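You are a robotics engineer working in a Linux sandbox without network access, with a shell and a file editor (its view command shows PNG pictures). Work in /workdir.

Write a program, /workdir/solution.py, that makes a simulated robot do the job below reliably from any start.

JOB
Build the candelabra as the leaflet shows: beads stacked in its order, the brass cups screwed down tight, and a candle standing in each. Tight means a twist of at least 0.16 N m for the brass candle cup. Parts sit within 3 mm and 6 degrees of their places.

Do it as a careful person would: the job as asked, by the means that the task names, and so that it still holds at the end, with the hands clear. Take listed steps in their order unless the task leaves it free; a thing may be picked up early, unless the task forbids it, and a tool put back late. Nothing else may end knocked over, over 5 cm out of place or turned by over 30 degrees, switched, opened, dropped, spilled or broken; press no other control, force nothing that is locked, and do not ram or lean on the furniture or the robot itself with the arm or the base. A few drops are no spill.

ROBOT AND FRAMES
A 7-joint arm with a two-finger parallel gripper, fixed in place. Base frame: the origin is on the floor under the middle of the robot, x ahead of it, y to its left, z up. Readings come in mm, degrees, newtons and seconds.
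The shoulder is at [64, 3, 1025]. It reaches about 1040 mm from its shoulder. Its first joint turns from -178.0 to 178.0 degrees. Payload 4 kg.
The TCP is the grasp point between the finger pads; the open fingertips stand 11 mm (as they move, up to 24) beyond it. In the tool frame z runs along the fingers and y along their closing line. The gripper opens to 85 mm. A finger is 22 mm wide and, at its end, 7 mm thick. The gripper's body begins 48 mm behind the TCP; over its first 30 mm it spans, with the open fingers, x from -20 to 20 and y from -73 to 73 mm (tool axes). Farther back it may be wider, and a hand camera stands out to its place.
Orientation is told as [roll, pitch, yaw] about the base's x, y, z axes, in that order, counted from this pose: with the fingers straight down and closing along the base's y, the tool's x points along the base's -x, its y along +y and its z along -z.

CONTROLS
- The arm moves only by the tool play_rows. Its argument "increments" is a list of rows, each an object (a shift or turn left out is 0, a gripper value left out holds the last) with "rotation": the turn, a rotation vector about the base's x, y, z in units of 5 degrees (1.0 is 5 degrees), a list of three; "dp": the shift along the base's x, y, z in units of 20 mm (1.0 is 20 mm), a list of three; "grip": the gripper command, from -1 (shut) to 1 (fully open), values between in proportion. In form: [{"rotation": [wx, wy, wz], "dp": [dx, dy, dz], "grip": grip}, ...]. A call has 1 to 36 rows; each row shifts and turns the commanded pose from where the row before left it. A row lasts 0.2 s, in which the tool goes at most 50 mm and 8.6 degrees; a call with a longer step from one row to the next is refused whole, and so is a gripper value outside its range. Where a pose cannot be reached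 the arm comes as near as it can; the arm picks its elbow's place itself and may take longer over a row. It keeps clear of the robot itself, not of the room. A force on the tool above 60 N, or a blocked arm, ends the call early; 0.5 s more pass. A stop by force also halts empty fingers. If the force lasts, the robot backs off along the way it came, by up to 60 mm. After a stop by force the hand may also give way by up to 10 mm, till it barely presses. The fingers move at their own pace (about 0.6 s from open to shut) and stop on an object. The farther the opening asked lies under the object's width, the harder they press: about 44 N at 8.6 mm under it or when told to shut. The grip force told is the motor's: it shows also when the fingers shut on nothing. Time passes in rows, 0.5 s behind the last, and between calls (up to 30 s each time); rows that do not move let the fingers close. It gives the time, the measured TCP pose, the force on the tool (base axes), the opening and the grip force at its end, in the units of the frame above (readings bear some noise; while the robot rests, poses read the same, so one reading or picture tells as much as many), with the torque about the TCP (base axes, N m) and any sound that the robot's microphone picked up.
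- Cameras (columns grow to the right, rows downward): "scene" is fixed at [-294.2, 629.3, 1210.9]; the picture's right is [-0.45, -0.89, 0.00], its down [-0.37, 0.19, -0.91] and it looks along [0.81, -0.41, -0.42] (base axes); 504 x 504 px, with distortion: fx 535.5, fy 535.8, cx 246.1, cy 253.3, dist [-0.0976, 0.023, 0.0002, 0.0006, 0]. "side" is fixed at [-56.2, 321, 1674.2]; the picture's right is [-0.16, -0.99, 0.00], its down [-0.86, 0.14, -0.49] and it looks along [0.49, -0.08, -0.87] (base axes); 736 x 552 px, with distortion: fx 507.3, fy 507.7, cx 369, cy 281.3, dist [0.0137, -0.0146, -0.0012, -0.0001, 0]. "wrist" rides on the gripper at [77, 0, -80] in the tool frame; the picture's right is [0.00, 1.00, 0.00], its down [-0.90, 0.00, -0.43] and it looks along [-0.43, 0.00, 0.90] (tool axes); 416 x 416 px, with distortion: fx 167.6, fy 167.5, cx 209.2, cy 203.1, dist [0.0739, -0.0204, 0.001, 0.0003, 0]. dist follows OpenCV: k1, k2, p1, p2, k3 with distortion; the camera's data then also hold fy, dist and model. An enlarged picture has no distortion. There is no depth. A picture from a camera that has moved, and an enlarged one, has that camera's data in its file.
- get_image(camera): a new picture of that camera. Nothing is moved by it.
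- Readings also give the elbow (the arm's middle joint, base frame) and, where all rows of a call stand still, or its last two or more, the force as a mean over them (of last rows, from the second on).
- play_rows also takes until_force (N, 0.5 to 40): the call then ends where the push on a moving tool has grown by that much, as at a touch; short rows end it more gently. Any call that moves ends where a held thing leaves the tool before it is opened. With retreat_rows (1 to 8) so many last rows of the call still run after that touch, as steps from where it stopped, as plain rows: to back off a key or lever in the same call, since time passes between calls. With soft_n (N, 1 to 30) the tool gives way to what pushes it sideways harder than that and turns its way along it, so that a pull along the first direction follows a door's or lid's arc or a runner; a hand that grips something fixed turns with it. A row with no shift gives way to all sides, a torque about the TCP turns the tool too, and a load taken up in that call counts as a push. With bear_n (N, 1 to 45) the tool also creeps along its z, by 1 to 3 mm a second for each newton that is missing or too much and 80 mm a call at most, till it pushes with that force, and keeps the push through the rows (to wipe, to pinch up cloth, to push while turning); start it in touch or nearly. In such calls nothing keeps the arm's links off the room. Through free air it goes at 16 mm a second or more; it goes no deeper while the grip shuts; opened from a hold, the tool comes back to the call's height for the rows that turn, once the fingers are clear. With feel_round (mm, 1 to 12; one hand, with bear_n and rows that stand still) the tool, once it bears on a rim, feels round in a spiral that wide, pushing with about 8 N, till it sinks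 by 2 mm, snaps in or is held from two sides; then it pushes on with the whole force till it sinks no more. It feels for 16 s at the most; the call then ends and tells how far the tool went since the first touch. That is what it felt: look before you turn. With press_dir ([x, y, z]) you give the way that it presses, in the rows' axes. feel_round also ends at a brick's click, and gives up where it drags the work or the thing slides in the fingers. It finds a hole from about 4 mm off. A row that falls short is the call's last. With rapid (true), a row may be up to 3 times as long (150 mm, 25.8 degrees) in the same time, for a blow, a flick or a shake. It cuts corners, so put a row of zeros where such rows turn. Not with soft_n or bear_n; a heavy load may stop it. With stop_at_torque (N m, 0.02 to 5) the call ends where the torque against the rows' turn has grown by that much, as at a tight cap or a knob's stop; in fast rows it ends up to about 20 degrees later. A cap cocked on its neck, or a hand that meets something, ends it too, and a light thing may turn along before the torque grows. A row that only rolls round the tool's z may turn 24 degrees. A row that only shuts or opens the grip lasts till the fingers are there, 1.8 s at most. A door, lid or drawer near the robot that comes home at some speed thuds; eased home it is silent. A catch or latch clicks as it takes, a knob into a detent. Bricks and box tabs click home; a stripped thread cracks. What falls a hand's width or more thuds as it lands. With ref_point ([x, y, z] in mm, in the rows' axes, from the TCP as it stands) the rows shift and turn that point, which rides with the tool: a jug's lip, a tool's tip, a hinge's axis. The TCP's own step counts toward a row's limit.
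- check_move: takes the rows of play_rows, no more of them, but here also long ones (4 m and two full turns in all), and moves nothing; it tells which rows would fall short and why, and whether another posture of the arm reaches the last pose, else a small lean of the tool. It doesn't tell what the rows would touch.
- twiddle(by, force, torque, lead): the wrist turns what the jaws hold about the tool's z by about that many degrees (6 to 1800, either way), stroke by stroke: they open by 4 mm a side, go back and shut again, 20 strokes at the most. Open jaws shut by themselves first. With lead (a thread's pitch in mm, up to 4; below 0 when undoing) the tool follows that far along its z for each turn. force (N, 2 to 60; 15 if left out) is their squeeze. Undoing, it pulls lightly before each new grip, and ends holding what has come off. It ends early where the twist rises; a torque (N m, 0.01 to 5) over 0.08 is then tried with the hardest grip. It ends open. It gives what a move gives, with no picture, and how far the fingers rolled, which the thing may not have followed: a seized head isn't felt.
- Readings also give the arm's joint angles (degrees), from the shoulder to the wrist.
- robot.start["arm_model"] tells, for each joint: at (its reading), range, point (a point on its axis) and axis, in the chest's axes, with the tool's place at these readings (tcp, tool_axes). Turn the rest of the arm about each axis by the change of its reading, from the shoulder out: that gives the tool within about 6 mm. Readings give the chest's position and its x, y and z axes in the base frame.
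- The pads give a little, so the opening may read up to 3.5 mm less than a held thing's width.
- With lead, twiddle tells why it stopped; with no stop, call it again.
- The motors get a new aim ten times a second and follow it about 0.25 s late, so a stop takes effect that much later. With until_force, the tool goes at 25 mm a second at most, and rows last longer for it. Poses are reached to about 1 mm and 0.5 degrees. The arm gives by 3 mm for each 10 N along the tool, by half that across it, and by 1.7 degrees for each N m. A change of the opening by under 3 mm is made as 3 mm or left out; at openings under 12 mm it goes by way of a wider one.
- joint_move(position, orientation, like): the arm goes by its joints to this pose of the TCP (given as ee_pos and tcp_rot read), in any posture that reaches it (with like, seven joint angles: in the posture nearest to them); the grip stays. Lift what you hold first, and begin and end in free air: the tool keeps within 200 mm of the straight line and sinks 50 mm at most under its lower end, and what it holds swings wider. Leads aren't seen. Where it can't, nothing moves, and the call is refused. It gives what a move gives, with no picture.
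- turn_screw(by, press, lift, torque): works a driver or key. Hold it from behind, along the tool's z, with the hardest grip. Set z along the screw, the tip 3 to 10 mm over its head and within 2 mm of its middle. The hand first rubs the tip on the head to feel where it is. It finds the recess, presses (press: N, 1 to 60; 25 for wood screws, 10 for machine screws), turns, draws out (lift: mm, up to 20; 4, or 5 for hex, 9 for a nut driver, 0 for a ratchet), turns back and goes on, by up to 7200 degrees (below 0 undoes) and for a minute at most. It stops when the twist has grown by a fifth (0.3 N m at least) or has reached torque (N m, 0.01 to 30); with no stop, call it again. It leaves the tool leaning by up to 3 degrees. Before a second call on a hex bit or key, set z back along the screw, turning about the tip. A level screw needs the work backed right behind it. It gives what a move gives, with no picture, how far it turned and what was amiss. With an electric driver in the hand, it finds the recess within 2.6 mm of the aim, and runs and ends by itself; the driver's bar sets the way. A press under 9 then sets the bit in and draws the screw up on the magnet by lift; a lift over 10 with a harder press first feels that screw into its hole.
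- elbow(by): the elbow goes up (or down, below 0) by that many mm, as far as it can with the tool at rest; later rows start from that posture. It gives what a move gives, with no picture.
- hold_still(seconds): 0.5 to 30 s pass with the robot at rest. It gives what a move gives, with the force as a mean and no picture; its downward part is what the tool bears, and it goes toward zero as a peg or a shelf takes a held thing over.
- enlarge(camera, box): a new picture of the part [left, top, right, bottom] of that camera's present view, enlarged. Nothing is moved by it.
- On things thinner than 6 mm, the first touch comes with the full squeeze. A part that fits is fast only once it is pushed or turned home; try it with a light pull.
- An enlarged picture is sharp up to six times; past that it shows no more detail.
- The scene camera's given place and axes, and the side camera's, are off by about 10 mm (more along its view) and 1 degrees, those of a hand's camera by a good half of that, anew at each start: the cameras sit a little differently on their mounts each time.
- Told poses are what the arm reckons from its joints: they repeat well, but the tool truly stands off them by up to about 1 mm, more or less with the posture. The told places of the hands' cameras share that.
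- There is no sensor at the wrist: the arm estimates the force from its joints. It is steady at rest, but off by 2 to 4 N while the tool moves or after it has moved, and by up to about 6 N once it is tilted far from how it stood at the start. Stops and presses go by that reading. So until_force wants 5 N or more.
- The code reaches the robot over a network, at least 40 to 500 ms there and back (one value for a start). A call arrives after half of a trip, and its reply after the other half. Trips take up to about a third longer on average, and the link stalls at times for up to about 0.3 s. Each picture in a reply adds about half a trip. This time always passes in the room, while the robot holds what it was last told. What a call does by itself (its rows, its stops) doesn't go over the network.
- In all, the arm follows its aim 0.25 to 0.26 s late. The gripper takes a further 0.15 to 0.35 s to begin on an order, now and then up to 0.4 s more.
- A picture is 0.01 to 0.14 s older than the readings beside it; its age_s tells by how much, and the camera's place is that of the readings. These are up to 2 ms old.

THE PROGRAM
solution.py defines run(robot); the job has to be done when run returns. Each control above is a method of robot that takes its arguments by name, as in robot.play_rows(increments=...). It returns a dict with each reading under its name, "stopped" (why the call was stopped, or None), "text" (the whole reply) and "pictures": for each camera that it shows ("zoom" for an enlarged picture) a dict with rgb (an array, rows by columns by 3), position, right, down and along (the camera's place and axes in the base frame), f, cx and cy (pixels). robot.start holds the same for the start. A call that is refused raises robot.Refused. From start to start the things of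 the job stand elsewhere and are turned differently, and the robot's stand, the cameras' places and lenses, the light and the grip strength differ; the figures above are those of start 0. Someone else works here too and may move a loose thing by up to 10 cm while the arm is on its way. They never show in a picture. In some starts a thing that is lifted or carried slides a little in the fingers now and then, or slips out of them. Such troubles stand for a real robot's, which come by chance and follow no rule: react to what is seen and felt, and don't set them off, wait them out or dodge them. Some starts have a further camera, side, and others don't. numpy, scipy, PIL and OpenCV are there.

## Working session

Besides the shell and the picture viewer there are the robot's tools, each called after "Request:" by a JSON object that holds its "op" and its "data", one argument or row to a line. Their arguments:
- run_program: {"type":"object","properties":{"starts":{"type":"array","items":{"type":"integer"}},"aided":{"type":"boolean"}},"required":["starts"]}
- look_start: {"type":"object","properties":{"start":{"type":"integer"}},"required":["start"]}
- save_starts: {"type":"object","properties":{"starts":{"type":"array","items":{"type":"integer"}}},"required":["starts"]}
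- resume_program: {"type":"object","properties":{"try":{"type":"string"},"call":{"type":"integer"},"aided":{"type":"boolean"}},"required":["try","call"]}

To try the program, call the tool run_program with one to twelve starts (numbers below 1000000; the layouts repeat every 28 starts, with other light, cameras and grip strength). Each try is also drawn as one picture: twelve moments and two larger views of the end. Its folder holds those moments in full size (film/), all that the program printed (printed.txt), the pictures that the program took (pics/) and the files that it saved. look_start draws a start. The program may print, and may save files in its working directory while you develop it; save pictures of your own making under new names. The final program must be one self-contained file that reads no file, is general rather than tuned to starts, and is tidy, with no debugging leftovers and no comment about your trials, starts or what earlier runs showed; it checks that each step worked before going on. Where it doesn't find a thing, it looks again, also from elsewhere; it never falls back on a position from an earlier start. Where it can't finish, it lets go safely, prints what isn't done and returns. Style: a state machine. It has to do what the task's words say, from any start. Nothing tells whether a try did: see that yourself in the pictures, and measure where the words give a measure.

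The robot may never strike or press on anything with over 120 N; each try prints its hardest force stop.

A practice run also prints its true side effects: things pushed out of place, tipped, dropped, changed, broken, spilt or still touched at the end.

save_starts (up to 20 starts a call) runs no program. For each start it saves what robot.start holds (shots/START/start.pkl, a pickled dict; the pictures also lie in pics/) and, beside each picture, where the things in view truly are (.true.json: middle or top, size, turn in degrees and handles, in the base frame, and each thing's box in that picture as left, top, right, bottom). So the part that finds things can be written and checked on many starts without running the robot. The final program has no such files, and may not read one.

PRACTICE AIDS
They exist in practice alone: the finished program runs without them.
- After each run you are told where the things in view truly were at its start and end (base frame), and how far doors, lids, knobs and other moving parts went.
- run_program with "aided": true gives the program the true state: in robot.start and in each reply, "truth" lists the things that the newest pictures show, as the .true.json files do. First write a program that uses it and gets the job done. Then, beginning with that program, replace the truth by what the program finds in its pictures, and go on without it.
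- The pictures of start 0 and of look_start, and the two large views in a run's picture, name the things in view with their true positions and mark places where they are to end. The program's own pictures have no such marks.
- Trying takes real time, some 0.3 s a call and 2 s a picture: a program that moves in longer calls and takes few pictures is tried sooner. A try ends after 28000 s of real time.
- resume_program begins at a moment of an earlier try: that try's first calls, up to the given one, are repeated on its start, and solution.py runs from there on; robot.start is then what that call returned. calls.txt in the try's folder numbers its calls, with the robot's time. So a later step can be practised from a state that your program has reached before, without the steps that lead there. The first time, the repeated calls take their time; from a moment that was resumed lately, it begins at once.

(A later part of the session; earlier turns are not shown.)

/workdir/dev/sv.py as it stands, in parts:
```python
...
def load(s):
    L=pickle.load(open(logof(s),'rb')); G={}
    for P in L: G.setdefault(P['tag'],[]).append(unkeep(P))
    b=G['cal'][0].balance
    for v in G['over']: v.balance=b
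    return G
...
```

```bash
cd /workdir; cat src/i_find.py src/j_plan.py
```

```text
# ----------------------------------------------------------------------------- finding things

def find_mat(views, shoulder):
    """The mat's rough pose, from an overview."""
    chart = Chart(Pose([shoulder[0] + 440, shoulder[1], clutter_height(views, shoulder) - 12]), 800, 6.0)
    mat, contrast = chart.best_rectangle(chart.blend(views, matness)[0], MAT_SIZE, 25, np.arange(0, 180, 3) * DEG)
    if contrast < 0.2:
        raise Trouble("the mat isn't seen")
    return mat @ Pose(R=turn(UP * np.pi * (mat.R[:, 1] @ (mat.p - shoulder) < 0)))


def find_base(views, mat):
    """The base's rough pose, from its speckles."""
    chart = Chart(mat.shifted(UP * BASE_HEIGHT), 520, 4.0)
    base, contrast = chart.best_rectangle(chart.blend(views, speckle)[0], (290, BASE_SIZE[1]), 20,
                                          np.arange(0, 180, 4) * DEG)
    if contrast < 0.12:
        raise Trouble("the base isn't seen")
    return base


def fit_mat(views, rough):
    chart = Chart(rough, 480, 2.0)
    return chart.best_rectangle(chart.blend(views, matness)[0], MAT_SIZE, 8, np.arange(-9, 9.1, 0.3) * DEG, 8)[0]


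def find_leaflet(views, mat):
    """The pose of the leaflet, which leans back behind the mat, from its print as pairs of views see it."""
    def standing(x, y, yaw):
        return (mat @ Pose([x, y, -MAT_THICKNESS], turn(UP * yaw) @ turn(X_AXIS * LEAFLET_LEAN))
                @ Pose([0, LEAFLET_SIZE[1] / 2, 0]))

    chart = Chart(standing(0, MAT_SIZE[1] / 2 + 80, 0), 420, 1.5)
    found = [(view, features(image, seen & (chart.points[..., 2] > mat.p[2] - 20)))
             for view in views for image, seen in [laid_on(chart, view)]]
    points = [np.zeros((0, 3))]
    for (a, in_a), (b, in_b) in itertools.combinations(found, 2):
        if norm(a.pose.p - b.pose.p) > 100:
            i, j = flat_matches(in_a, in_b, 1.5)
            crossed, gap = crossing(a.pose.p, chart.point(in_a[0][i]) - a.pose.p,
                                    b.pose.p, chart.point(in_b[0][j]) - b.pose.p)
            points.append(mat.local(crossed[gap < 2]))
    x, y, z = np.concatenate(points).T
    foot = y - (z + MAT_THICKNESS) / np.tan(LEAFLET_LEAN)
    x, foot = (values[(z > 10) & (z < 300) & (foot > MAT_SIZE[1] / 2 - 30)] for values in (x, foot))
    if len(x) < 30:
        raise Trouble("the leaflet isn't seen")
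    middle = np.mean(np.percentile(x, [2, 98]))
    y, slope = least_squares(lambda line: line[0] + line[1] * (x - middle) - foot, [np.median(foot), 0],
                             loss="cauchy", f_scale=2.0).x
    return standing(middle, y, np.arctan(slope))


def rest_guesses(shape, point, world):
    """The poses in which a part may lie with its centre at about this point; it may lean on an edge."""
    spins = np.arange(3) * 2 * np.pi / 3 / shape.sides if shape.sides else [0.0]
    turns = [turn(UP * spin) for spin in spins]
    turns += [turn(25 * DEG * heading(way)) @ R for way in np.arange(4) * np.pi / 2 for R in turns]
    for tilt in shape.rests[1:]:
        ways = [0] if tilt == 180 else np.arange(0, 180 if shape.flips else 360, 15 if shape is CANDLE else 30)
        turns += [turn(UP * way * DEG) @ turn(Y_AXIS * tilt * DEG) for way in ways]
    ground = world.ground(point)
    return [Pose([*point[:2], ground - (shape.corners @ R[2]).min()], R) for R in turns]


def behind_hand(view, points):
    """Which of these points a finger hides from the camera."""
    eye, local = view.tool.local(view.pose.p), view.tool.local(points)
    low, high = hand_boxes(view.opening)[:, :8]
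    with np.errstate(divide="ignore", invalid="ignore"):
        a, b = ((side - eye) / (local - eye)[:, None] for side in (low, high))
    enter, leave = np.minimum(a, b).max(-1), np.maximum(a, b).min(-1)
    return ((enter < leave) & (enter < 1.0) & (leave > 0)).any(1)


def showing(views, point):
    """The views that show this point about as sharply as the best of them."""
    views = [view for view in views if view.sees(view.project(point)[None, None])[0, 0]]
    sharpest = max((view.scale_at(point) for view in views), default=0)
    return [view for view in views if view.scale_at(point) > 0.62 * sharpest]


def find_rack(views, world, centre, radius):
    """The candle rack's pose, if the views show the whole of it within radius of centre."""
    chart = Chart(Pose([*centre[:2], world.mat.p[2] + RACK_HEIGHT], world.mat.R), radius + 100, 2.0)
    image = chart.blend(views, lambda view: view.likeness("wood"))[0]
    rough, contrast = chart.best_rectangle(image, RACK_SIZE, 12, np.arange(0, 180, 6) * DEG)
    if contrast < 0.5:
        return None
    chart = Chart(rough, 130, 1.0)
    image = chart.blend(showing(views, rough.p), lambda view: view.likeness("wood"))[0]
    rack, contrast = chart.best_rectangle(image, RACK_SIZE, 6, np.arange(-4, 4.1, 0.5) * DEG, 6)
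    return rack if contrast > 0.55 else None


def clues(shape, colour, views, world, centre, radius):
    """For each place within radius where the part's colour shows, the poses in which it might be there."""
    chart = Chart(Pose(centre, world.mat.R), radius + 60, 3.0)
    chart.points[..., 2] = world.ground(chart.points) + (20 if colour == "white" else 13)
    beside = abs(world.mat.local(chart.points)[..., :2]) - np.array(MAT_SIZE) / 2
    in_leaflet = world.leaflet.local(chart.points)
    image, seen = chart.blend(views, paleness if colour == "white" else lambda view: view.likeness(colour))
    allowed = ((norm((chart.points - centre)[..., :2]) < radius) & (beside < 170).all(-1) & (seen > 0)
               & ((in_leaflet[..., 2] > 0) | (abs(in_leaflet[..., 0]) > LEAFLET_SIZE[0] / 2)))
    plain = allowed & ~on_base(world.base.local(chart.points), 8)
    spots = chart.spots(image, 17, plain, 0.12, 10 if shape is CUP else 5)
    spots += chart.spots(image, 17, allowed & ~plain, 0.25, 2)
    if colour == "white":
        spots += chart.spots(image, 5, plain, 0.25, 5)
    if shape is CANDLE:
        upright = chart.column(views, colour, world.mat.p[2] - centre[2] + np.array([35, 55, 75, 95]))
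        spots += chart.spots(upright, 11, plain, 0.2, 4)
    guesses = [rest_guesses(shape, spot, world) for spot in spots]
    if shape is CANDLE and world.rack:
        guesses += [[hole] for hole in world.rack_places() if norm((hole.p - centre)[:2]) < radius]
    return guesses


def fit_loose(shape, colour, guesses, views, world):
    """The best fit from these guesses, if it is good and the part rests on something."""
    def hidden(view, points):
        return behind_hand(view, points) | world.in_rack(points)

    views = showing(views, guesses[0].p)
    if not views:
        return None
    fit = best_fit(shape, colour, guesses, views, lambda guess: stiffness(guess, 100, 1.0, 1, 10), hidden)
    corners = fit.pose.apply(shape.corners)
    return fit if fit.support > 0.4 and -8 < (corners[:, 2] - world.ground(corners)).min() < 12 else None


def take_stock(views, world, centre, radius):
    """Bring the loose parts' poses up to date from these views; returns the parts that were seen."""
    loose = [part for part in world.parts if not part.placed]
    world.rack = find_rack(views, world, centre, radius) or world.rack
    found = [(shape, colour, fit_loose(shape, colour, guesses, views, world))
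             for shape, colour in dict.fromkeys((part.shape, part.colour) for part in loose)
             for guesses in clues(shape, colour, views, world, centre, radius)]
    seen = []
    for shape, colour, fit in sorted((entry for entry in found if entry[2]), key=lambda entry: -entry[2].score):
        others = seen + [part for part in world.parts if part.placed]
        kin = [part for part in loose if (part.shape, part.colour) == (shape, colour) and part not in seen]
        if kin and not any(overlap(shape, fit.pose, other) for other in others):
            part = min(kin, key=lambda part: norm(part.pose.p - fit.pose.p) if part.pose else 25.0)
            if fit.support > 0.6 or not part.pose or norm(part.pose.p - fit.pose.p) < 25:
                part.pose, part.fit = fit.pose, fit
                seen.append(part)
    return seen


def overlap(shape, pose, other):
    """Whether a shape at this pose would be where the other part is."""
    cores = [p.apply(spaced(0.7 * s.bottom, 0.7 * s.top, 4.0)[:, None] * UP)
             for s, p in ((shape, pose), (other.shape, other.pose))]
    return norm(cores[0][:, None] - cores[1]).min() < 18


def fit_held(shape, colour, expected, view):
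    """The part between the pads, which keep it centred; it may have slid or swivelled. None if it isn't seen."""
    def prior(guess, slide, swivel):
        rock = swivel if shape is BALL else 0.7 * DEG
        frame = np.kron(np.eye(2), view.tool.R)
        matrix = frame @ np.diag(1 / np.square([1.5 * slide, 0.3, slide, rock, swivel, rock])) @ frame.T
        if not shape.sides:
            matrix[3:, 3:] += 1e6 * np.outer(guess.axis, guess.axis)
        return guess, matrix

    x, y, z = view.tool.R.T
    pads = Pose(expected.apply(UP * np.mean(shape.grip_band)))
    guesses = [(pads @ Pose(R=turn(y * swivel * DEG)) @ pads.inverse() @ expected).shifted(z * slide + x * aside)
               for swivel in (0, -15, 15) for slide, aside in ((0, 0), (6, 0), (12, 0), (-6, 0), (0, -6), (0, 6))]
    free = best_fit(shape, colour, guesses, [view], lambda guess: prior(guess, 8.0, 20 * DEG), behind_hand, 4.0)
    firm = refine(shape, colour, expected, [view], (2, 2, 1.5, 1, 1, 0.8, 0.8), prior(expected, 0.4, 2 * DEG),
                  behind_hand)
    fit = firm if firm.score > 0.88 * free.score else free
    return fit if fit.support > 0.3 else None


def is_seated(shape, colour, seat, views):
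    """Whether the views show such a part at this seat."""
    def hidden(view, points):
        return behind_hand(view, points) | ((shape is CANDLE) & (seat.local(points)[:, 2] < shape.bottom + CUP_DEPTH + 6))

    prior = stiffness(seat, 0.3, 2.0, 1 * DEG, 10 * DEG if shape.sides else 1e-3)
    fit = refine(shape, colour, seat, views, (4, 3, 2, 2, 1.5, 1, 1), prior, hidden)
    miss = fit.pose.offset_from(seat)
    return fit.support > 0.35 and norm(miss[:3]) < 3 and norm(miss[3:]) < 6 * DEG


# ----------------------------------------------------------------------------- planning views, grasps and placings

HOVER = 20.0          # how far over its way in a part is measured and lined up
RELEASE = 11.0        # how much wider than the part the jaws open to let it go
LEAST_GAP = 2.0


def viewpoints(arm, room, point, distances):
    """The reachable and free tool poses that look down at point, each from the nearest of these distances."""
    outward, poses = azimuth(point - arm.shoulder), []
    tilts = [np.zeros(3)] + [tilt * DEG * heading(outward + way * DEG)
                             for tilt in (20, 38, 55) for way in range(0, 360, 45)]
    for spin, tilt in itertools.product(range(-135, 136, 45), tilts):
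        for distance in distances:
            pose = aimed(turn(tilt) @ tool_rotation(outward + spin * DEG), point, distance)
            if slant(pose, point) < 50 * DEG and arm.reaches(pose) and room.clearance(pose, FULL_OPENING) > 26:
                poses.append(pose)
                break
    if not poses:
        raise Trouble("no place to look from")
    return poses


def slant(tool, point):
    """How far from straight down the camera sees point."""
    return angle_between((tool @ CAMERA).p - point, UP)


def varied(poses, point, count):
    """So many of these poses, turned as differently as they come; the first looks straight down at point."""
    def spread(chosen):
        rotations = np.array([pose.R for pose in chosen])
        rotations -= rotations.mean(0)
        return np.linalg.det(np.einsum("nij,nik->jk", rotations, rotations) + 0.02 * np.eye(3))

    chosen = [min(poses, key=lambda pose: slant(pose, point))]
    while len(chosen) < min(count, len(poses)):
        chosen.append(max((pose for pose in poses if pose not in chosen), key=lambda pose: spread(chosen + [pose])))
    return chosen


def next_viewpoint(arm, room, point, distance, earlier):
    """A handy pose with a free view of point, from another side than the earlier views."""
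    here = arm.coordinates(arm.aim, arm.joints[6])

    def cost(pose):
        eye, change = (pose @ CAMERA).p, arm.coordinates(pose) - here
        apart = min((angle_between(eye - point, view.pose.p - point) for view in earlier), default=np.pi)
        return (abs(change[5]) / 2 + norm(change[3:5]) / 2 + abs(slant(pose, point) - 22 * DEG) * 2
                + norm(eye - point) / 150 + min(room.blocking(eye, point) / 20, 4) + max(0, 36 * DEG - apart) * 8)

    return min(viewpoints(arm, room, point, distance * np.array([1, 1.3, 1.7])), key=cost)


@dataclass
class Site:
    """Where a part is to go: any of these poses, reached along -up; the last stretch, entry, is guided."""

    poses: list
    up: np.ndarray
    entry: float = 0.0


@dataclass
class Placing:
    cost: float
    seat: Pose        # the part at its place
    drop: float       # how far over its place it is let go, since the hand goes no deeper
    stroke: float     # how far the hand can turn clockwise from there


@dataclass
class Grasp:
    cost: float
    part: Pose        # the part where it lies
    hold: Pose        # the tool in the part's frame
    opening: float


def variants(shape, pose, flips=False):
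    """The poses that look the same as this one."""
    count = shape.sides or 24
    ends = [np.eye(3)] + [turn(X_AXIS * np.pi)] * (flips and shape.flips)
    return [pose @ Pose(R=end @ turn(UP * 2 * np.pi * k / count)) for end in ends for k in range(count)]


def firmness(shape, hold):
    """How well the pads cover the part's grip band, from 0 to 1."""
    low, high = shape.grip_band
    x, _, z = hold.local(spaced(low, high, 0.5)[:, None] * UP).T
    tip = fingertip(shape.width)
    margin = np.min([11 - abs(x), tip - z, z - tip + 38], 0)
    return min(1.0, ramp(margin, 0.5, 4).mean() * max(1.0, (high - low) / 24))


@functools.lru_cache
def holds(shape):
    """The ways to hold a part across its bore, as (cost, tool in the part's frame), the best first."""
    low, high = hand_boxes(shape.width)[:, 8:]
    found = []
    for lean, depth, aside in itertools.product(range(-170, 181, 10), (2, 3, 4.5, 6.3, 8.3, 11, 13, 18),
                                                (0, -4, 4, -7, 7)):
        R = tool_rotation(np.pi / 2, lean * DEG)
        hold = Pose(UP * np.mean(shape.grip_band) - R @ [aside, 0, fingertip(shape.width) - depth], R)
        firm = firmness(shape, hold)
        if (abs(lean) <= 70 or not shape.flips) and firm > 0.3 and box_distance(hold.local(shape.skin), low, high) > 3:
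            found.append((min(abs(lean), 70) / (20 if lean > 0 else 16) + 4 * (1 - firm) + abs(aside) / 8 + depth / 40,
                          hold))
    return sorted(found, key=lambda pair: pair[0])


def standoff(shape):
    """How far the open hand backs away from a part to be clear of it."""
    return 22 + 1.2 * shape.size


def awkwardness(arm, tool, gap):
    return 3 * ramp(gap, 12, 0) ** 2 + 0.1 * arm.posture(tool)[6] ** 2


def best_placing(arm, room, shape, hold, site):
    """The best way to bring a part that is held like this to the site, or None."""
    top = max(site.entry + HOVER, standoff(shape))
    best = None
    for seat in site.poses:
        tool = seat @ hold
        if not (arm.reaches(tool) and arm.reaches(tool.shifted(site.up * top))):
            continue
        drop, gaps = np.inf, []
        for height in np.r_[spaced(top, 6, 8), 3, 1, 0]:
            gap = room.gripping(tool.shifted(site.up * height), shape.width, shape.width + RELEASE)
            if gap < 1.0 or gap < LEAST_GAP and height > 3:
                break
            drop, gaps = height, gaps + [gap]
        if drop > (max(site.entry - 16, 0) if shape in BEADS.values() else 0):
            continue
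        cost, stroke = drop / 70 + awkwardness(arm, tool, min(gaps[:max(1, len(gaps) // 2)])), 0.0
        if shape is CUP and site.entry:
            stroke = free_stroke(arm, room, tool, seat)
            if stroke < 60 * DEG:
                continue
            cost += 5 / stroke
        if best is None or cost < best.cost:
            best = Placing(cost, seat, drop, stroke)
    return best


def free_stroke(arm, room, tool, seat):
    """How far the hand can turn clockwise round a cup from this pose."""
    stroke = 0.0
    while stroke < 225 * DEG:
        turned = tool.spun(seat, -stroke - 15 * DEG)
        if not arm.reaches(turned) or room.clearance(turned, CUP.width + RELEASE + 2) < 5:
            break
        stroke += 15 * DEG
    return stroke


def best_pick(arm, room, shape, pose, hold):
    """The best way to take hold like this of a part that lies at pose, or None."""
    best = None
    for variant in variants(shape, pose, True):
        tool = variant @ hold
        way_in = [tool.shifted(-tool.axis * share * standoff(shape)) for share in (0, 0.4, 1)]
        if tool.axis[2] > -0.3 or not all(map(arm.reaches, (tool, way_in[-1], tool.shifted(UP * 40)))):
            continue
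        for spare, cost in ((16, 0.0), (8, 1.5)):
            gap = room.gripping(tool, shape.width, shape.width + spare)
            if gap >= LEAST_GAP:
                gap = min([gap] + [room.clearance(place, shape.width + spare)
                                   for place in way_in[1:] + [tool.shifted(UP * 25)]])
            if gap >= LEAST_GAP:
                cost += awkwardness(arm, tool, gap) + 1 + tool.axis[2]
                if best is None or cost < best.cost:
                    best = Grasp(cost, variant, hold, shape.width + spare)
                break
    return best


def plan_grasp(arm, room, shape, pose, site):
    """The best grasp of a part from which it can be brought to the site, or None."""
    best = None
    for cost, hold in holds(shape):
        if best and cost + 1.0 >= best.cost:
            break
        if site.entry and hold.axis[2] > -0.3:
            continue
        grasp = best_pick(arm, room, shape, pose, hold)
        placing = grasp and (not best or cost + grasp.cost < best.cost) and best_placing(arm, room, shape, hold, site)
        if placing:
            grasp.cost += cost + placing.cost
            best = min(best or grasp, grasp, key=lambda option: option.cost)
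    return best


def spare_sites(arm, room, shape):
    """Sites on a free and handy bit of the mat: standing first, then lying on the side."""
    mat = room.world.mat
    spots = mat.apply(grid(spaced(-340, 340, 20), spaced(-120, 120, 20), [0]))
    others = room.points[::3, :2]
    spot = max(spots, key=lambda spot: min(norm(others - spot[:2]).min(), 110)
               - 0.15 * abs(norm((spot - arm.shoulder)[:2]) - 520))
    for tilt in shape.rests[:2]:
        turns = [turn(UP * way * DEG) @ turn(Y_AXIS * tilt * DEG) for way in (range(0, 360, 30) if tilt else [0])]
        poses = [Pose(spot - UP * (shape.corners @ R[2]).min(), R) for R in turns]
        yield Site([variant for pose in poses for variant in variants(shape, pose)[::6 if tilt else 1]], UP)
```

```bash
cd /workdir; cat src/k_job.py
```

```text
# ----------------------------------------------------------------------------- the job

TRIES_PER_STEP = 8
TIGHT = 0.25          # N m; the job asks for 0.16


@dataclass
class Step:
    """One part's place: its rod, and the height of its centre over the base."""

    rod: str
    name: str
    shape: Shape
    height: float
    part: Part = None

    def __str__(self):
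        return f"{self.name} on the {self.rod} rod"

    def seat(self, base):
        return base @ Pose([RODS[self.rod][0], 0, self.height])

    def site(self, base):
        entry = CUP_DEPTH if self.shape is CANDLE else RODS[self.rod][1] - self.height - self.shape.bottom
        return Site(variants(self.shape, self.seat(base)), base.axis, entry)


def leaflet_steps():
    kinds = [(rod, f"{colour} {name}", BEADS[name]) for rod, colour, name in THREADING]
    kinds += [(rod, name, shape) for name, shape in (("cup", CUP), ("candle", CANDLE)) for rod in RODS]
    level, steps = dict.fromkeys(RODS, 0.0), []
    for rod, name, shape in kinds:
        steps.append(Step(rod, name, shape, level[rod] - CUP_DEPTH * (shape is CANDLE) - shape.bottom))
        level[rod] = steps[-1].height + shape.top
    return steps


class Job:
    """The state machine: each state does one thing, checks it, and returns the next state."""

    def __init__(self, robot):
        self.arm, self.world, self.steps = Arm(robot), World(), leaflet_steps()
        self.pattern = None
        self.step = self.part = None      # what is being worked on
        self.views = []                   # the latest pictures of it
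        self.hold = None                  # the tool in the part's frame, while the part is held
        self.site = self.placing = None
        self.setting_aside = False        # whether it is carried to a spare site, to be taken anew
        self.last_place = None            # where to begin a search
        self.way_out = None               # the pose to back off to from close quarters
        self.failures = 0

    def run(self):
        state = self.survey
        while state:
            try:
                state = state()
            except (Trouble, self.arm.robot.Refused) as trouble:
                print(f"{state.__name__}, {self.step or 'at the start'}: {trouble}")
                self.failures += 1
                if state == self.leave:
                    break
                state = self.recover if self.failures < TRIES_PER_STEP else self.leave
        left = [str(step) for step in self.steps if not (step.part and step.part.placed)]
        print("Not done: " + ", ".join(left) if left else "The candelabra is built.")

    # ---- moving and looking

    def travel(self, goal, opening=None):
        room, load = Room(self.world), self.hold.local(self.part.shape.corners) if self.hold else None
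        openings = {self.arm.opening, opening or self.arm.opening}
        self.arm.travel(goal, lambda tool: min(room.clearance(tool, width, load) for width in openings), opening)

    def back_off(self):
        if self.way_out:
            goal, self.way_out = self.way_out, None
            self.arm.move(goal)

    def look_at(self, point, distance, radius, subject=None):
        """Add a picture of point from a side that it wasn't seen from yet."""
        room = Room(self.world, subject)
        self.travel(next_viewpoint(self.arm, room, point, distance, self.views), None if self.hold else FULL_OPENING)
        self.views.append(self.arm.picture(point, radius))

    def scan(self, sway):
        """Picture the whole mat from a row of stations that sway to and fro across it."""
        mat, views = self.world.mat, []
        downward = tool_rotation(azimuth(mat.R[:, 1]), 22 * DEG)
        stations = [mat.apply([x, sway * (-1) ** k, 0]) for k, x in enumerate(np.linspace(390, -390, 7))]
        for point in stations[::1 if mat.local(self.arm.tool.p)[0] > 0 else -1]:
            pose = self.arm.within_reach(aimed(downward, point, 400))
            if pose:
                self.travel(pose, FULL_OPENING)
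                views += [self.arm.picture(point, 255), self.arm.picture(point)]
        return views

    # ---- states: getting to know the table

    def survey(self):
        """Find the mat from high up, and the base from a scan of the mat."""
        arm, world = self.arm, self.world
        world.mat = world.base = world.leaflet = None
        arm.move(Pose([*arm.tool.p[:2], max(arm.tool.p[2], arm.shoulder[2] + 65)], arm.tool.R), FULL_OPENING)
        views = []
        for way in (np.array([50, 5, -40]) + 12 * self.failures * (-1) ** self.failures) * DEG:
            if arm.jump(Pose(arm.shoulder + 500 * heading(way) + 190 * UP, tool_rotation(way, 25 * DEG))):
                views.append(arm.picture(arm.tool.p - 400 * UP))
        if len(views) < 2:
            raise Trouble("can't get an overview")
        arm.balance = white_balance(views)
        for view in views:
            view.balance = np.float32(arm.balance)
        world.mat = find_mat(views, arm.shoulder)
        self.views = views + self.scan(35.0)
        world.base = find_base([view for view in self.views if view.enlarged], world.mat)
        return self.calibrate

    def calibrate(self):
        """Calibrate the camera on the base, then measure the base, the mat and the leaflet and find the parts."""
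        arm, world = self.arm, self.world
        world.leaflet = find_leaflet(self.views, world.mat)
        poses = viewpoints(arm, Room(world), world.base.p, (250, 290, 330))
        poses = [pose for pose in poses if pose.p[2] > world.base.p[2] + 150 and slant(pose, world.base.p) < 42 * DEG]
        close = []
        for pose in sorted(varied(poses, world.base.p, 6), key=lambda pose: arm.coordinates(pose)[5]):
            self.travel(pose)
            close.append(arm.picture(world.base.p + 15 * UP, 175))
        views = close + [view for view in self.views if view.enlarged]
        base = fit_base(close, calibrate(views, world.base)[1])
        arm.mount, top = calibrate(views, base, outer_feet(close, base))
        world.base = fit_base(close, top)
        for view in self.views:
            view.pose = view.told @ arm.mount
        scanned = self.views[3:]
        world.mat = fit_mat(scanned, Pose([*world.mat.p[:2], world.base.p[2] - BASE_HEIGHT], world.mat.R))
        world.leaflet = find_leaflet(self.views + close, world.mat)
        take_stock(scanned, world, world.mat.p, TABLE_REACH)
        self.pattern = Pattern(close, world.base)
        return self.choose

    # ---- states: getting hold of a part

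    def choose(self):
        """Take up the next step of the leaflet."""
        self.failures = 0
        self.step = next((step for step in self.steps if not (step.part and step.part.placed)), None)
        if self.step is None:
            return self.inspect
        loose = [part for part in self.world.parts if part.name == self.step.name and not part.placed]
        self.part = self.step.part = min(loose, key=lambda part: norm(part.pose.p - self.world.base.p)
                                         if part.pose else np.inf)
        self.last_place = None
        return self.look

    def look(self):
        """Measure the part, and whatever lies round it, from two sides."""
        part = self.part
        if not part.pose:
            return self.search
        self.last_place, self.views = part.pose.p, []
        for _ in range(2):
            self.look_at(self.last_place, 170 + 2 * part.shape.size, 125, part)
        if part not in take_stock(self.views, self.world, self.last_place, 115):
            part.pose = None
            raise Trouble("it isn't where it was")
        self.world.level_with(part)
        return self.pick if norm(part.pose.p - self.last_place) < 50 else self.look

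    def search(self):
        """Look for a missing part round its last place, and then over the whole table."""
        if self.last_place is not None:
            centre, self.last_place, self.views = self.last_place, None, []
            for _ in range(2):
                self.look_at(centre, 340, 230)
            take_stock(self.views, self.world, centre, 220)
        if not self.part.pose:
            take_stock(self.scan((40.0 + 15 * self.failures) * (-1) ** self.failures), self.world,
                       self.world.mat.p, TABLE_REACH)
        if not self.part.pose:
            raise Trouble("it isn't found")
        return self.look

    def pick(self):
        """Take the part so that it can go to its place, or else so that it can be set down better."""
        arm, part, shape = self.arm, self.part, self.part.shape
        room = Room(self.world, part)
        sites = itertools.chain([self.step.site(self.world.base)], spare_sites(arm, room, shape))
        for self.site in sites:
            grasp = plan_grasp(arm, room, shape, part.pose, self.site)
            if grasp:
                break
        else:
            raise Trouble("the hand can't get at it")
        self.setting_aside = not self.site.entry
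        tool = grasp.part @ grasp.hold
        self.travel(tool.shifted(-tool.axis * standoff(shape)), grasp.opening)
        lying = self.confirm(grasp.part)
        tool = lying @ grasp.hold
        tool = tool.shifted(UP * max(0, 1 - room.headroom(tool.apply(box_corners(*hand_boxes(shape.width))))))
        self.way_out = tool.shifted(-tool.axis * standoff(shape))
        arm.move(self.way_out)
        arm.touch(tool, 9.0)
        if norm(arm.tool.p - tool.p) > 2.5:
            raise Trouble("the hand met something on the way in")
        arm.jaws(0.0)
        if not self.gripped():
            raise Trouble(f"the jaws closed to {arm.opening:.1f} mm")
        self.hold = Pose((lying.inverse() @ arm.tool).p * [0, 1, 1], grasp.hold.R)
        part.pose, self.way_out = None, None
        arm.move(arm.aim.shifted(UP * 35), step=12.0)
        return self.carry

    def confirm(self, pose):
        """The part's pose with one more picture, from just over it; it must not have moved meanwhile."""
        def hidden(view, points):
            return behind_hand(view, points) | self.world.in_rack(points)

        shape, colour = self.part.shape, self.part.colour
        view = self.arm.picture(pose.p, 1.6 * shape.size)
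        prior = stiffness(pose, 2.0, 1.0, 3 * DEG, 3 * DEG if shape.sides else 1e-3)
        fit = refine(shape, colour, pose, self.views + [view], (2, 1.5, 1, 1, 0.8), prior, hidden)
        if refine(shape, colour, fit.pose, [view], (1.5,), prior, hidden).support < 0.3:
            raise Trouble("it has been moved")
        return fit.pose

    def gripped(self):
        return self.arm.squeeze > 5 and -3.8 < self.arm.opening - self.part.shape.width < 2

    # ---- states: bringing it to its place

    def carry(self):
        """Bring the part over its site, and line it up with it."""
        arm, shape = self.arm, self.part.shape
        for _ in range(5):
            if not self.setting_aside:
                self.site = self.step.site(self.world.base)
            self.placing = best_placing(arm, Room(self.world), shape, self.hold, self.site)
            if not self.placing:
                return self.set_aside
            self.travel(self.over_seat(self.site.entry + HOVER))
            planned = self.over_seat(0.0)
            self.measure_hold()
            if not self.setting_aside:
                self.placing.seat = self.find_base_again() @ self.placing.seat
            change = self.over_seat(0.0).offset_from(planned)
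            if norm(change[:3]) < 4 and norm(change[3:]) < 5 * DEG:
                self.way_out = self.over_seat(max(self.site.entry + HOVER, standoff(shape)))
                return (self.set_down if self.setting_aside else
                        {CUP: self.screw, CANDLE: self.stand}.get(shape, self.thread))
        raise Trouble("it doesn't stay put in the fingers")

    def set_aside(self):
        """Carry the part to a spare site, since it can't go to its place as it is held."""
        room = Room(self.world)
        for self.site in spare_sites(self.arm, room, self.part.shape):
            if best_placing(self.arm, room, self.part.shape, self.hold, self.site):
                self.setting_aside = True
                return self.carry
        raise Trouble("there is no way to set it down")

    def over_seat(self, height):
        """The tool pose that holds the part so far over its seat."""
        return (self.placing.seat @ self.hold).shifted(self.site.up * height)

    def height(self):
        """How far over its seat the held part is."""
        return (self.arm.tool.p - self.over_seat(0.0).p) @ self.site.up

    def measure_hold(self):
        """See how the part sits in the fingers."""
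        shape = self.part.shape
        expected = self.arm.tool @ self.hold.inverse()
        view = self.arm.picture(expected.p, 1.5 * shape.size)
        fit = fit_held(shape, self.part.colour, expected, view) if self.gripped() else None
        if not fit:
            raise Trouble("it isn't seen in the fingers")
        self.hold = fit.pose.inverse() @ view.tool

    def find_base_again(self):
        """See where the base stands now; returns how it has moved."""
        world, pattern, before = self.world, self.pattern, self.world.base
        self.views = [self.arm.picture(before.p, 165)]
        base = pattern.locate(self.views, pattern.base, 10.0, 0.5)
        if not base or norm(base.offset_from(pattern.base) * [1, 1, 1, 150, 150, 150]) > 4:
            for _ in range(2):
                self.look_at(before.p, 340, 280)
            base = pattern.locate(self.views, pattern.base, 130.0, 20.0)
            if not base:
                raise Trouble("the base isn't seen")
            pattern.base = base
        world.base = base
        for step in self.steps:
            if step.part and step.part.placed:
                step.part.pose = step.seat(base)
        return base @ before.inverse()

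    def enter(self, depth, least):
        """Lower the part by depth into its way in; if it stops short of least, feel round for the way."""
        arm, entry = self.arm, self.site.entry
        arm.settle(self.over_seat(entry + 4))
        arm.touch(arm.aim.shifted(-self.site.up * (4 + depth)), 6.0, step=1.2)
        if entry - self.height() < least:
            raise Trouble(f"it stopped {entry - self.height():.1f} mm into its way in")

    def thread(self):
        """Slide the bead down its rod as far as the hand can follow."""
        self.enter(7.0, 5.5)
        self.arm.touch(self.over_seat(self.placing.drop + 0.3), 8.0, step=5.0)
        if self.site.entry - self.height() < 10:
            raise Trouble("it jams on the rod")
        return self.let_go

    def stand(self):
        """Slide the candle into its cup, down to the bottom."""
        self.enter(8.0, 6.5)
        self.arm.touch(self.over_seat(-3.0), 7.0, step=1.5)
        if self.height() > 3.5:
            raise Trouble("it doesn't go down into the cup")
        return self.let_go

    def screw(self):
        """Set the cup on its rod and screw it down, stroke by stroke, until it is tight."""
        arm, seat, stroke = self.arm, self.placing.seat, self.placing.stroke
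        self.enter(6.0, 1.0)
        start = arm.aim
        self.hold, self.part.pose = None, seat

        def turning(first, last, step, sunk, lead):
            return [start.spun(seat, -angle).shifted(-seat.axis * (sunk + lead * (angle - first)))
                    for angle in spaced(first, last, step)[1:]]

        lead, sunk = THREAD_PITCH / (2 * np.pi), 0.0
        arm.jaws(CUP.width - 3)
        while sunk < self.site.entry + 1:
            stop = arm.play(turning(0, stroke, 8 * DEG, sunk, lead), stop_at_torque=0.18)
            if stop and "torque" not in stop:
                raise Trouble(stop)
            angle = stroke
            if stop:
                angle = wrap(-turn_vector(arm.tool.R @ start.R.T) @ seat.axis - stroke / 2) + stroke / 2
            sunk += lead * angle
            arm.jaws(CUP.width + RELEASE)
            arm.play(turning(angle, 0, 8 * DEG, sunk, 0))
            if stop:
                arm.jaws(0.0)
                stop = arm.play(turning(0, 45 * DEG, DEG, sunk, lead), stop_at_torque=TIGHT)
                if stop and "torque" in stop:
                    self.way_out = arm.aim.shifted(seat.axis * standoff(CUP))
                    return self.let_go
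                sunk += lead * 45 * DEG
                arm.jaws(CUP.width + RELEASE)
                arm.play(turning(45 * DEG, 0, 8 * DEG, sunk, 0))
            arm.jaws(CUP.width - 3)
        raise Trouble("it doesn't get tight")

    def set_down(self):
        self.arm.move(self.over_seat(6.0))
        self.arm.touch(self.over_seat(-2.5), 6.0, step=1.5)
        return self.let_go

    def let_go(self):
        self.arm.jaws(self.part.shape.width + RELEASE)
        self.hold, self.part.pose = None, self.placing.seat
        self.back_off()
        return self.look if self.setting_aside else self.check

    def check(self):
        """See that the part is at its place."""
        part, seat = self.part, self.step.seat(self.world.base)
        self.views = [self.arm.picture(seat.p, 2 * part.shape.size)]
        for _ in range(3):
            if is_seated(part.shape, part.colour, seat, self.views):
                part.pose, part.placed = seat, True
                print(f"done: {self.step}")
                return self.choose
            self.look_at(seat.p, 170 + 2 * part.shape.size, 2 * part.shape.size, part)
        part.pose = None
        self.last_place = seat.p if self.last_place is None else self.last_place
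        raise Trouble("it isn't at its place")

    # ---- states: ending and mending

    def recover(self):
        """Back off after trouble and go on from what is in the hand."""
        if self.pattern is None:
            return self.survey
        if self.hold and self.gripped():
            self.back_off()
            return self.carry
        if self.hold:
            self.hold, self.last_place = None, np.r_[self.arm.tool.p[:2], self.world.mat.p[2]]
        if self.way_out:
            self.arm.jaws(max(self.arm.opening, self.part.shape.width + RELEASE))
            self.back_off()
        return self.look

    def inspect(self):
        return self.leave

    def leave(self):
        """Let go safely and lift the hand clear."""
        arm = self.arm
        self.back_off()
        above = arm.within_reach(Pose([*arm.tool.p[:2], max(arm.tool.p[2], self.world.mat.p[2] + 350)], arm.tool.R))
        if above:
            self.travel(above)


def run(robot):
    Job(robot).run()
```

```bash
cd /workdir; cat dev/tools.py dev/rig.py dev/sv.py dev/t11.py dev/t9.py; cat solution.py | head -60
```

```text
import sys,glob,pickle,time,json,os
sys.path.insert(0,'/workdir/tmp')
from mont import mont
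for _f in sorted(glob.glob('/workdir/src/*.py')): exec(compile(open(_f).read(),_f,'exec'))
np.set_printoptions(precision=2,suppress=True,linewidth=200)
def draw(view,shape,pose,creases=False,im=None,k=1,normals=False):
    if im is None: im=cv2.resize(view.rgb[:,:,::-1].copy(),None,fx=k,fy=k,interpolation=cv2.INTER_CUBIC)
    P,N,K=model_edges(shape,pose,view,1.5,creases)
    for p,n,kk in zip((view.project(P)+.5)*k-.5,N,K):
        if abs(p).max()>1e4: continue
        cv2.circle(im,(int(p[0]*16),int(p[1]*16)),10,[(0,255,0),(255,255,0),(255,0,255)][kk],-1,cv2.LINE_AA,4)
        if normals: cv2.line(im,tuple(p.astype(int)),tuple((p+8*n).astype(int)),(255,255,255))
    return im
def put(im,s,row=0): cv2.putText(im,s,(3,14+15*row),0,.45,(0,0,0),3); cv2.putText(im,s,(3,14+15*row),0,.45,(0,255,255),1); return im
def save(ims,cols,w=None,name='a'): cv2.imwrite(f'/workdir/tmp/{name}.png',mont(ims,cols,w))
def hmount(h): return Pose(h[:3],turn(np.radians(h[3:])))
"""experiment rig"""
import sys; sys.path.insert(0,'/workdir/dev')
from tools import *
class Spy:
    def __init__(s,robot): s._r=robot; s.start=robot.start; s.Refused=robot.Refused; s.quiet=False; s.n=0; s.last=robot.start
    def __getattr__(s,n):
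        f=getattr(s._r,n)
        def g(**k):
            r=f(**k); s.n+=1; s.last=r
            if 'ee_pos' in r and not s.quiet:
                extra={a:b for a,b in r.items() if a not in ('text','pictures','truth','chest position','chest axes','elbow','joint angles',"joints allow a turn about the tool's z of",'ee_pos','tcp_rot','ft_force','moment','grip_width','gripper_force','t') and b is not None}
                extra={a[:30]:(b[:70] if isinstance(b,str) else b) for a,b in extra.items() if not a.startswith('stopped in')}
                print(f"#{s.n} {n} t={r['t']} p={r['ee_pos']} r={r['tcp_rot']} F={r['ft_force']} M={r['moment']} w={r['grip_width']} g={r['gripper_force']}",extra,{a:b for a,b in k.items() if a!='increments'})
            return r
        return g
LOG=[]
def keep(tag,v,**k):
    v._layers={}; LOG.append(dict(tag=tag,rgb=v.rgb,view=dict(K=v.K,told=(v.told.p,v.told.R),pose=(v.pose.p,v.pose.R),balance=v.balance,opening=v.opening),**k)); return v
def dump(): pickle.dump(LOG,open('log.pkl','wb'))
def unkeep(P):
    d=P['view']; K=d['K']; R=d['told'][1]
    v=View(dict(rgb=P['rgb'],position=d['told'][0],right=R[:,0],down=R[:,1],along=R[:,2],f=K[0,0],fy=K[1,1],cx=K[0,2],cy=K[1,2]),None,d['balance'])
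    v.pose=Pose(*d['pose']); v.tool=v.told@CAMERA.inverse(); v.opening=d['opening']; return v
def go(A,p,side,lean=0,opening=None):
    g=Pose(p,tool_rotation(side*DEG,lean*DEG)); assert A.reaches(g),p
    return A.play(A.sweep(A.aim,g),opening)
def home(A):
    A.straight(Pose([*A.tool.p[:2],1080],A.tool.R)); az=azimuth(A.tool.p-A.shoulder)
    g=Pose(A.tool.p,tool_rotation(az+2.2))
    A.read(A.robot.joint_move(position=g.p.tolist(),orientation=Rotation.from_matrix(g.R@TOOL_DOWN).as_euler('xyz',degrees=True).tolist(),like=(A.posture(g)/DEG).tolist()))
def outside(A,X,tag,rad=60,cam='scene'):
    v=View(CAMS[cam]); uv=v.project(np.array(X,float)); h=max(rad*v.scale_at(np.array(X,float)),42)
    P=A.robot.enlarge(camera=cam,box=[int(a) for a in np.r_[uv-h,uv+h]])['pictures']['zoom']; LOG.append(dict(P,tag=tag))
CAMS=pickle.load(open('/workdir/shots/7/start.pkl','rb'))['pictures']
def truth(s):
    T={}
    for f in glob.glob(f'/workdir/shots/{s%28}/pics/*.true.json'):
        for t in json.load(open(f))['things']: T[(t['name'],tuple(t['centre']))]=t
    return list(T.values())
from rig import *
def logof(s): return sorted(glob.glob(f'/workdir/runs/01[89]_start{s}/log.pkl')+glob.glob(f'/workdir/runs/02[0-9]_start{s}/log.pkl'))[0]
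def load(s):
    L=pickle.load(open(logof(s),'rb')); G={}
    for P in L: G.setdefault(P['tag'],[]).append(unkeep(P))
    b=G['cal'][0].balance
    for v in G['over']: v.balance=b
    return G
def rough(G):
    sh=np.array([64,3,1025.]); V=G['over']; z=clutter_height(V,sh)
    ch=Chart(Pose([500,0,z-12]),800,6)
    mat,ms=ch.best_rectangle(ch.blend(V,matness)[0],MAT_SIZE,25,np.arange(0,180,3)*DEG)
    if mat.R[:,1]@(mat.p-sh)<0: mat=mat@Pose(R=turn(UP*np.pi))
    c2=Chart(mat.shifted([0,0,32]),520,4)
    base,bs=c2.best_rectangle(c2.blend(G['near'],speckle)[0],(290,80),20,np.arange(0,180,4)*DEG)
    return mat,base
STARTS=list(range(12))+[19]
def calibrated(s):
    G=load(s); mp,mR,bp,bR,tp,tR=pickle.load(open(f'/workdir/tmp/cal{s}.pkl','rb')); mount=Pose(mp,mR)
    for V in G.values():
        for v in V: v.pose=v.told@mount
    return G,Pose(bp,bR),Pose([tp[0],tp[1],bp[2]-32],tR)
def ortho(chart,views):
    return np.dstack([chart.blend(views,lambda v:(v.smooth()/np.percentile(v.smooth().mean(-1),93))[...,k].astype(np.float32))[0] for k in (2,1,0)])
def u8(x): return np.uint8(np.clip(x*220,0,255))
def world_of(s):
    G,base,mat=calibrated(s); W=World(); W.base=base
    f=f'/workdir/tmp/w{s}.pkl'
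    if not os.path.exists(f):
        mat=fit_mat(G['near']+G['full'],mat); lf=find_leaflet(G['over']+G['full']+G['near']+G['cal'],mat); pickle.dump((mat.p,mat.R,lf.p,lf.R),open(f,'wb'))
    a=pickle.load(open(f,'rb')); W.mat=Pose(*a[:2]); W.leaflet=Pose(*a[2:])
    for V in G.values():
        for v in V: v.subject=v.on_plane(np.array([208.,208]),W.mat.p)
    return G,W
from sv import *
class R0:
    def __init__(s,k): s.start=pickle.load(open(f'/workdir/shots/{k}/start.pkl','rb'))
for s in ([int(a) for a in sys.argv[1:]] or STARTS):
    G,W=world_of(s); A=Arm(R0(s)); f=f'/workdir/tmp/stock{s}.pkl'
    if not os.path.exists(f):
        take_stock(G['near']+G['full'],W,W.mat.p,620); pickle.dump(([(p.pose.p,p.pose.R) if p.pose else None for p in W.parts],(W.rack.p,W.rack.R)),open(f,'wb'))
    a,b=pickle.load(open(f,'rb')); W.rack=Pose(*b); T=truth(s)
    for p,q in zip(W.parts,a):
        p.pose=Pose(*q) if q else None
        c=[t for t in T if t['name'].startswith(p.name)]
        if c and p.name!='candle':
            t=c[0]; R=turn(UP*t['yaw']*DEG) if t['tilt']%180==0 or not q else p.pose.R
            p.pose=Pose(t['centre']+UP*(W.mat.p[2]-749),R)
        elif p.pose and p.name=='cup' and abs(p.pose.axis[2])>.9 and abs(W.mat.local(p.pose.p)[1])<160: p.pose=Pose([*p.pose.p[:2],W.mat.p[2]+17])
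    for p,q in zip(W.parts[-3:],W.rack_places()): p.pose=q
    out=[]
    for st in leaflet_steps():
        p=[p for p in W.parts if p.name==st.name and not p.placed][0]; t0=time.time()
        if not p.pose: out.append('?'); continue
        room=Room(W,p); tag=''
        for site in itertools.chain([st.site(W.base)],spare_sites(A,room,p.shape)):
            g=plan_grasp(A,room,p.shape,p.pose,site)
            if g: break
            tag+='*'
        if g:
            pl=best_placing(A,room,p.shape,g.hold,site); lean=np.degrees(np.arctan2(g.hold.axis[1],-g.hold.axis[2]))
            out.append(f"{tag}{st.name[:1]}{st.name.split()[-1][:3]} L{lean:.0f} c{g.cost:.1f}"+(f" d{pl.drop:.0f}" if pl.drop>3 else '')+(f" st{pl.stroke/DEG:.0f}" if pl.stroke else '')+(f" {time.time()-t0:.0f}s" if time.time()-t0>4 else ''))
        else: out.append(f'NONE {st.name} {time.time()-t0:.0f}s')
        p.pose=st.seat(W.base); p.placed=True
    print(s,' | '.join(out),flush=True)
from sv import *
ims=[]
for s in ([int(a) for a in sys.argv[1:]] or STARTS):
    G,W=world_of(s); t0=time.time(); V=G['near']+G['full']
    seen=take_stock(V,W,W.mat.p,620); T=truth(s); out=[]
    for p in W.parts:
        if not p.pose: out.append(f'{p.name} MISSING'); continue
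        c=[t for t in T if t['name'].startswith(p.name)]; tilt=angle_between(p.pose.axis,UP)/DEG
        if p.shape.flips: tilt=min(tilt,180-tilt)
        if p.name=='cup': out.append('cup(%.0f,%.0f,%.0f t%.0f s%.2f)'%(*W.mat.local(p.pose.p),tilt,p.fit.support)); continue
        if not c: continue
        t=min(c,key=lambda t:norm(t['centre']-p.pose.p)); e=p.pose.p-t['centre']
        if norm(e)>3 or abs(tilt-min(t['tilt'],180-t['tilt']))>8 or p.fit.support<.6: out.append('%s e%s t%.0f/%d s%.2f'%(p.name,e.round(0),tilt,t['tilt'],p.fit.support))
    print(s,W.mat.local(W.rack.p)[:2],'%.1fs'%(time.time()-t0),*out,sep=' | ')
    for v in G['near']:
        im=None
        for p in seen: im=draw(v,p.shape,p.pose,im=im)
        ims.append(im)
save(ims[:16],4)
import sys; sys.path.insert(0,'/workdir/dev')
from rig import *
def run(robot):
    A=Arm(robot)
    try: main(A)
    finally: dump()
def aimed(R,point,distance):
    cam=Pose([0,0,0],R)@CAMERA
    return Pose(point-distance*cam.R@unit([0,-.12,1])-cam.p,R)
def main(A):
    W=World()
    A.move(Pose([*A.tool.p[:2],max(A.tool.p[2],1090)],A.tool.R))
    V=[]
    for az in (50,5,-40):
        g=Pose(A.shoulder+500*heading(az*DEG)+[0,0,190],tool_rotation(az*DEG,25*DEG))
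        if not A.jump(g): print('NO JUMP')
        V.append(keep('over',A.picture()))
    A.balance=white_balance(V)
    for v in V: v.balance=np.float32(A.balance)
    z=clutter_height(V,A.shoulder)
    ch=Chart(Pose([500,0,z-12]),800,6)
    mat,ms=ch.best_rectangle(ch.blend(V,matness)[0],MAT_SIZE,25,np.arange(0,180,3)*DEG)
    if mat.R[:,1]@(mat.p-A.shoulder)<0: mat=mat@Pose(R=turn(UP*np.pi))
    W.mat=mat; R=Room(W); room=lambda t:R.clearance(t,85)
    S=[]
    for u in (360,120,-120,-360):
        c=mat.apply([u,0,0]); g=A.within_reach(aimed(tool_rotation(azimuth(mat.R[:,1]),22*DEG),c,400))
        A.travel(g,room)
        keep('full',A.picture()); S.append(keep('near',A.picture(c,255)))
    c2=Chart(mat.shifted([0,0,32]),520,4)
    base,bs=c2.best_rectangle(c2.blend(S,speckle)[0],(290,80),20,np.arange(0,180,4)*DEG); W.base=base
    W.leaflet=(mat@Pose([0,MAT_SIZE[1]/2+70,0],turn(X_AXIS*70*DEG)),[-400,0],[400,300])
    R=Room(W); out=azimuth(base.p-A.shoulder); C=[]
    for spin in range(-135,136,45):
        for tilt in [np.zeros(3)]+[a*DEG*heading(out+b*DEG) for a in (20,38) for b in range(0,360,45)]:
            Rt=turn(tilt)@tool_rotation(out+spin*DEG)
            for d in (250,290,330):
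                g=aimed(Rt,base.p,d)
                if angle_between((g@CAMERA).p-base.p,base.axis)<42*DEG and A.reaches(g) and g.p[2]>base.p[2]+150 and room(g)>=28: C.append((g,spin)); break
    P=[min(C,key=lambda c:angle_between((c[0]@CAMERA).p-base.p,UP))]
    def info(Q):
        M=np.array([q[0].R for q in Q]); M=M-M.mean(0); return np.linalg.slogdet(np.einsum('nij,nik->jk',M,M)+.02*np.eye(3))[1]
    while len(P)<6: P.append(max((c for c in C if c not in P),key=lambda c:info(P+[c])))
    print(len(C),round(info(P),2))
    for g,s in sorted(P,key=lambda c:c[1]):
        A.travel(g,room); keep('cal',A.picture(base.p+[0,0,15],175))
```

```bash
cd /workdir; head -20 runs/019_start7/calls.txt | cut -c1-200; ls runs/019_start7 runs/019_start7/pics | head -40; df -h /workdir | tail -1; du -sh runs; cat tmp/mont.py; cat tmp/showlog.py; python -c "
import json;d=json.load(open('shots/0/pics/000_scene.true.json'));print(d.keys())
for t in d['things']: print({k:v for k,v in t.items() if k!='box'})"
```

```text
1 1.3 s play_rows
2 9.1 s joint_move
3 9.4 s get_image
4 12.5 s joint_move
5 12.8 s get_image
6 15.9 s joint_move
7 16.2 s get_image
8 19.4 s play_rows
9 19.7 s get_image
10 20.1 s enlarge
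11 22.4 s play_rows
12 22.7 s get_image
13 23.1 s enlarge
14 26.1 s play_rows
15 26.4 s get_image
16 26.8 s enlarge
17 29.0 s play_rows
18 29.3 s get_image
19 29.8 s enlarge
20 36.2 s play_rows
runs/019_start7:
calls.txt
film
film.png
log.pkl
pics
printed.txt
solution.py

runs/019_start7/pics:
000_scene.json
000_scene.png
000_side.json
000_side.png
000_wrist.json
000_wrist.png
004_wrist.json
004_wrist.png
006_wrist.json
006_wrist.png
009_wrist.json
009_wrist.png
011_wrist.json
011_wrist.png
012_zoom.json
012_zoom.png
015_wrist.json
015_wrist.png
016_zoom.json
016_zoom.png
018_wrist.json
018_wrist.png
019_zoom.json
019_zoom.png
022_wrist.json
022_wrist.png
023_zoom.json
023_zoom.png
026_zoom.json
026_zoom.png
/dev/vda        252G  2.1G   80G   3% /
499M	runs
import cv2, numpy as np, sys
def mont(ims, cols, w=None):
    if w: ims=[cv2.resize(i,(w,int(i.shape[0]*w/i.shape[1])),interpolation=cv2.INTER_AREA if w<i.shape[1] else cv2.INTER_CUBIC) for i in ims]
    H=max(i.shape[0] for i in ims); W=max(i.shape[1] for i in ims)
    rows=(len(ims)+cols-1)//cols
    o=np.zeros((rows*H,cols*W,3),np.uint8)
    for k,i in enumerate(ims):
        o[k//cols*H:k//cols*H+i.shape[0],k%cols*W:k%cols*W+i.shape[1]]=i
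    return o
import sys,pickle; sys.path.insert(0,'/workdir/tmp')
from mont import *
L=pickle.load(open(sys.argv[1],'rb')); sel=eval(sys.argv[2]); cols=int(sys.argv[3]) if len(sys.argv)>3 else 5
ims=[]
for i,P in enumerate(L):
    if sel(i,P['tag']):
        im=P['rgb'][:,:,::-1].copy(); cv2.putText(im,f"{i} {P['tag']}",(3,14),0,.5,(0,255,0),1); ims.append(im)
cv2.imwrite('/workdir/tmp/a.png',mont(ims,cols,w=int(sys.argv[4]) if len(sys.argv)>4 else None))
dict_keys(['time_s', 'things'])
{'name': 'candelabra base', 'centre': [589.0, 308.0, 827.0], 'size': [310.0, 80.0, 157.0], 'yaw': -44.0, 'tilt': 0, 'foot_top_z': [749.0, 906.0]}
{'name': 'teal cone bead', 'centre': [831.0, -5.0, 761.0], 'size': [44.0, 44.0, 24.0], 'yaw': 44.0, 'tilt': 0, 'foot_top_z': [749.0, 773.0]}
{'name': 'yellow ball bead', 'centre': [711.0, 127.0, 763.0], 'size': [35.0, 35.0, 28.0], 'yaw': -119.0, 'tilt': 0, 'foot_top_z': [749.0, 777.0]}
{'name': 'red disc bead', 'centre': [331.0, 238.0, 757.0], 'size': [46.0, 46.0, 16.0], 'yaw': 126.0, 'tilt': 0, 'foot_top_z': [749.0, 765.0]}
{'name': 'purple hexagon bead', 'centre': [466.0, 203.0, 759.0], 'size': [38.0, 44.0, 20.0], 'yaw': 43.0, 'tilt': 0, 'foot_top_z': [749.0, 769.0]}
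{'name': 'pink ball bead', 'centre': [448.0, 107.0, 763.0], 'size': [35.0, 35.0, 28.0], 'yaw': 27.0, 'tilt': 0, 'foot_top_z': [749.0, 777.0]}
{'name': 'green cube bead', 'centre': [623.0, -89.0, 758.0], 'size': [30.0, 30.0, 26.0], 'yaw': -35.0, 'tilt': 25, 'foot_top_z': [739.0, 776.0]}
{'name': 'orange disc bead', 'centre': [483.0, 517.0, 757.0], 'size': [46.0, 46.0, 16.0], 'yaw': 65.0, 'tilt': 0, 'foot_top_z': [749.0, 765.0]}
{'name': 'blue ball bead', 'centre': [548.0, 248.0, 763.0], 'size': [35.0, 35.0, 28.0], 'yaw': -45.0, 'tilt': 0, 'foot_top_z': [749.0, 777.0]}
{'name': 'red cone bead', 'centre': [757.0, 21.0, 761.0], 'size': [44.0, 44.0, 24.0], 'yaw': -162.0, 'tilt': 0, 'foot_top_z': [749.0, 773.0]}
{'name': 'yellow cube bead', 'centre': [423.0, 553.0, 762.0], 'size': [30.0, 30.0, 26.0], 'yaw': 94.0, 'tilt': 0, 'foot_top_z': [749.0, 775.0]}
{'name': 'blue disc bead', 'centre': [732.0, 289.0, 757.0], 'size': [46.0, 46.0, 16.0], 'yaw': 176.0, 'tilt': 0, 'foot_top_z': [749.0, 765.0]}
{'name': 'white hexagon bead', 'centre': [193.0, 497.0, 755.0], 'size': [38.0, 44.0, 20.0], 'yaw': 150.0, 'tilt': 16, 'foot_top_z': [739.0, 771.0]}
{'name': 'candle', 'centre': [516.0, 156.0, 805.0], 'size': [22.0, 22.0, 104.0], 'yaw': -44.0, 'tilt': 0, 'foot_top_z': [753.0, 857.0]}
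{'name': 'candle', 'centre': [555.0, 117.0, 805.0], 'size': [22.0, 22.0, 104.0], 'yaw': -44.0, 'tilt': 0, 'foot_top_z': [753.0, 857.0]}
{'name': 'candle', 'centre': [594.0, 79.0, 805.0], 'size': [22.0, 22.0, 104.0], 'yaw': -44.0, 'tilt': 0, 'foot_top_z': [753.0, 857.0]}
```

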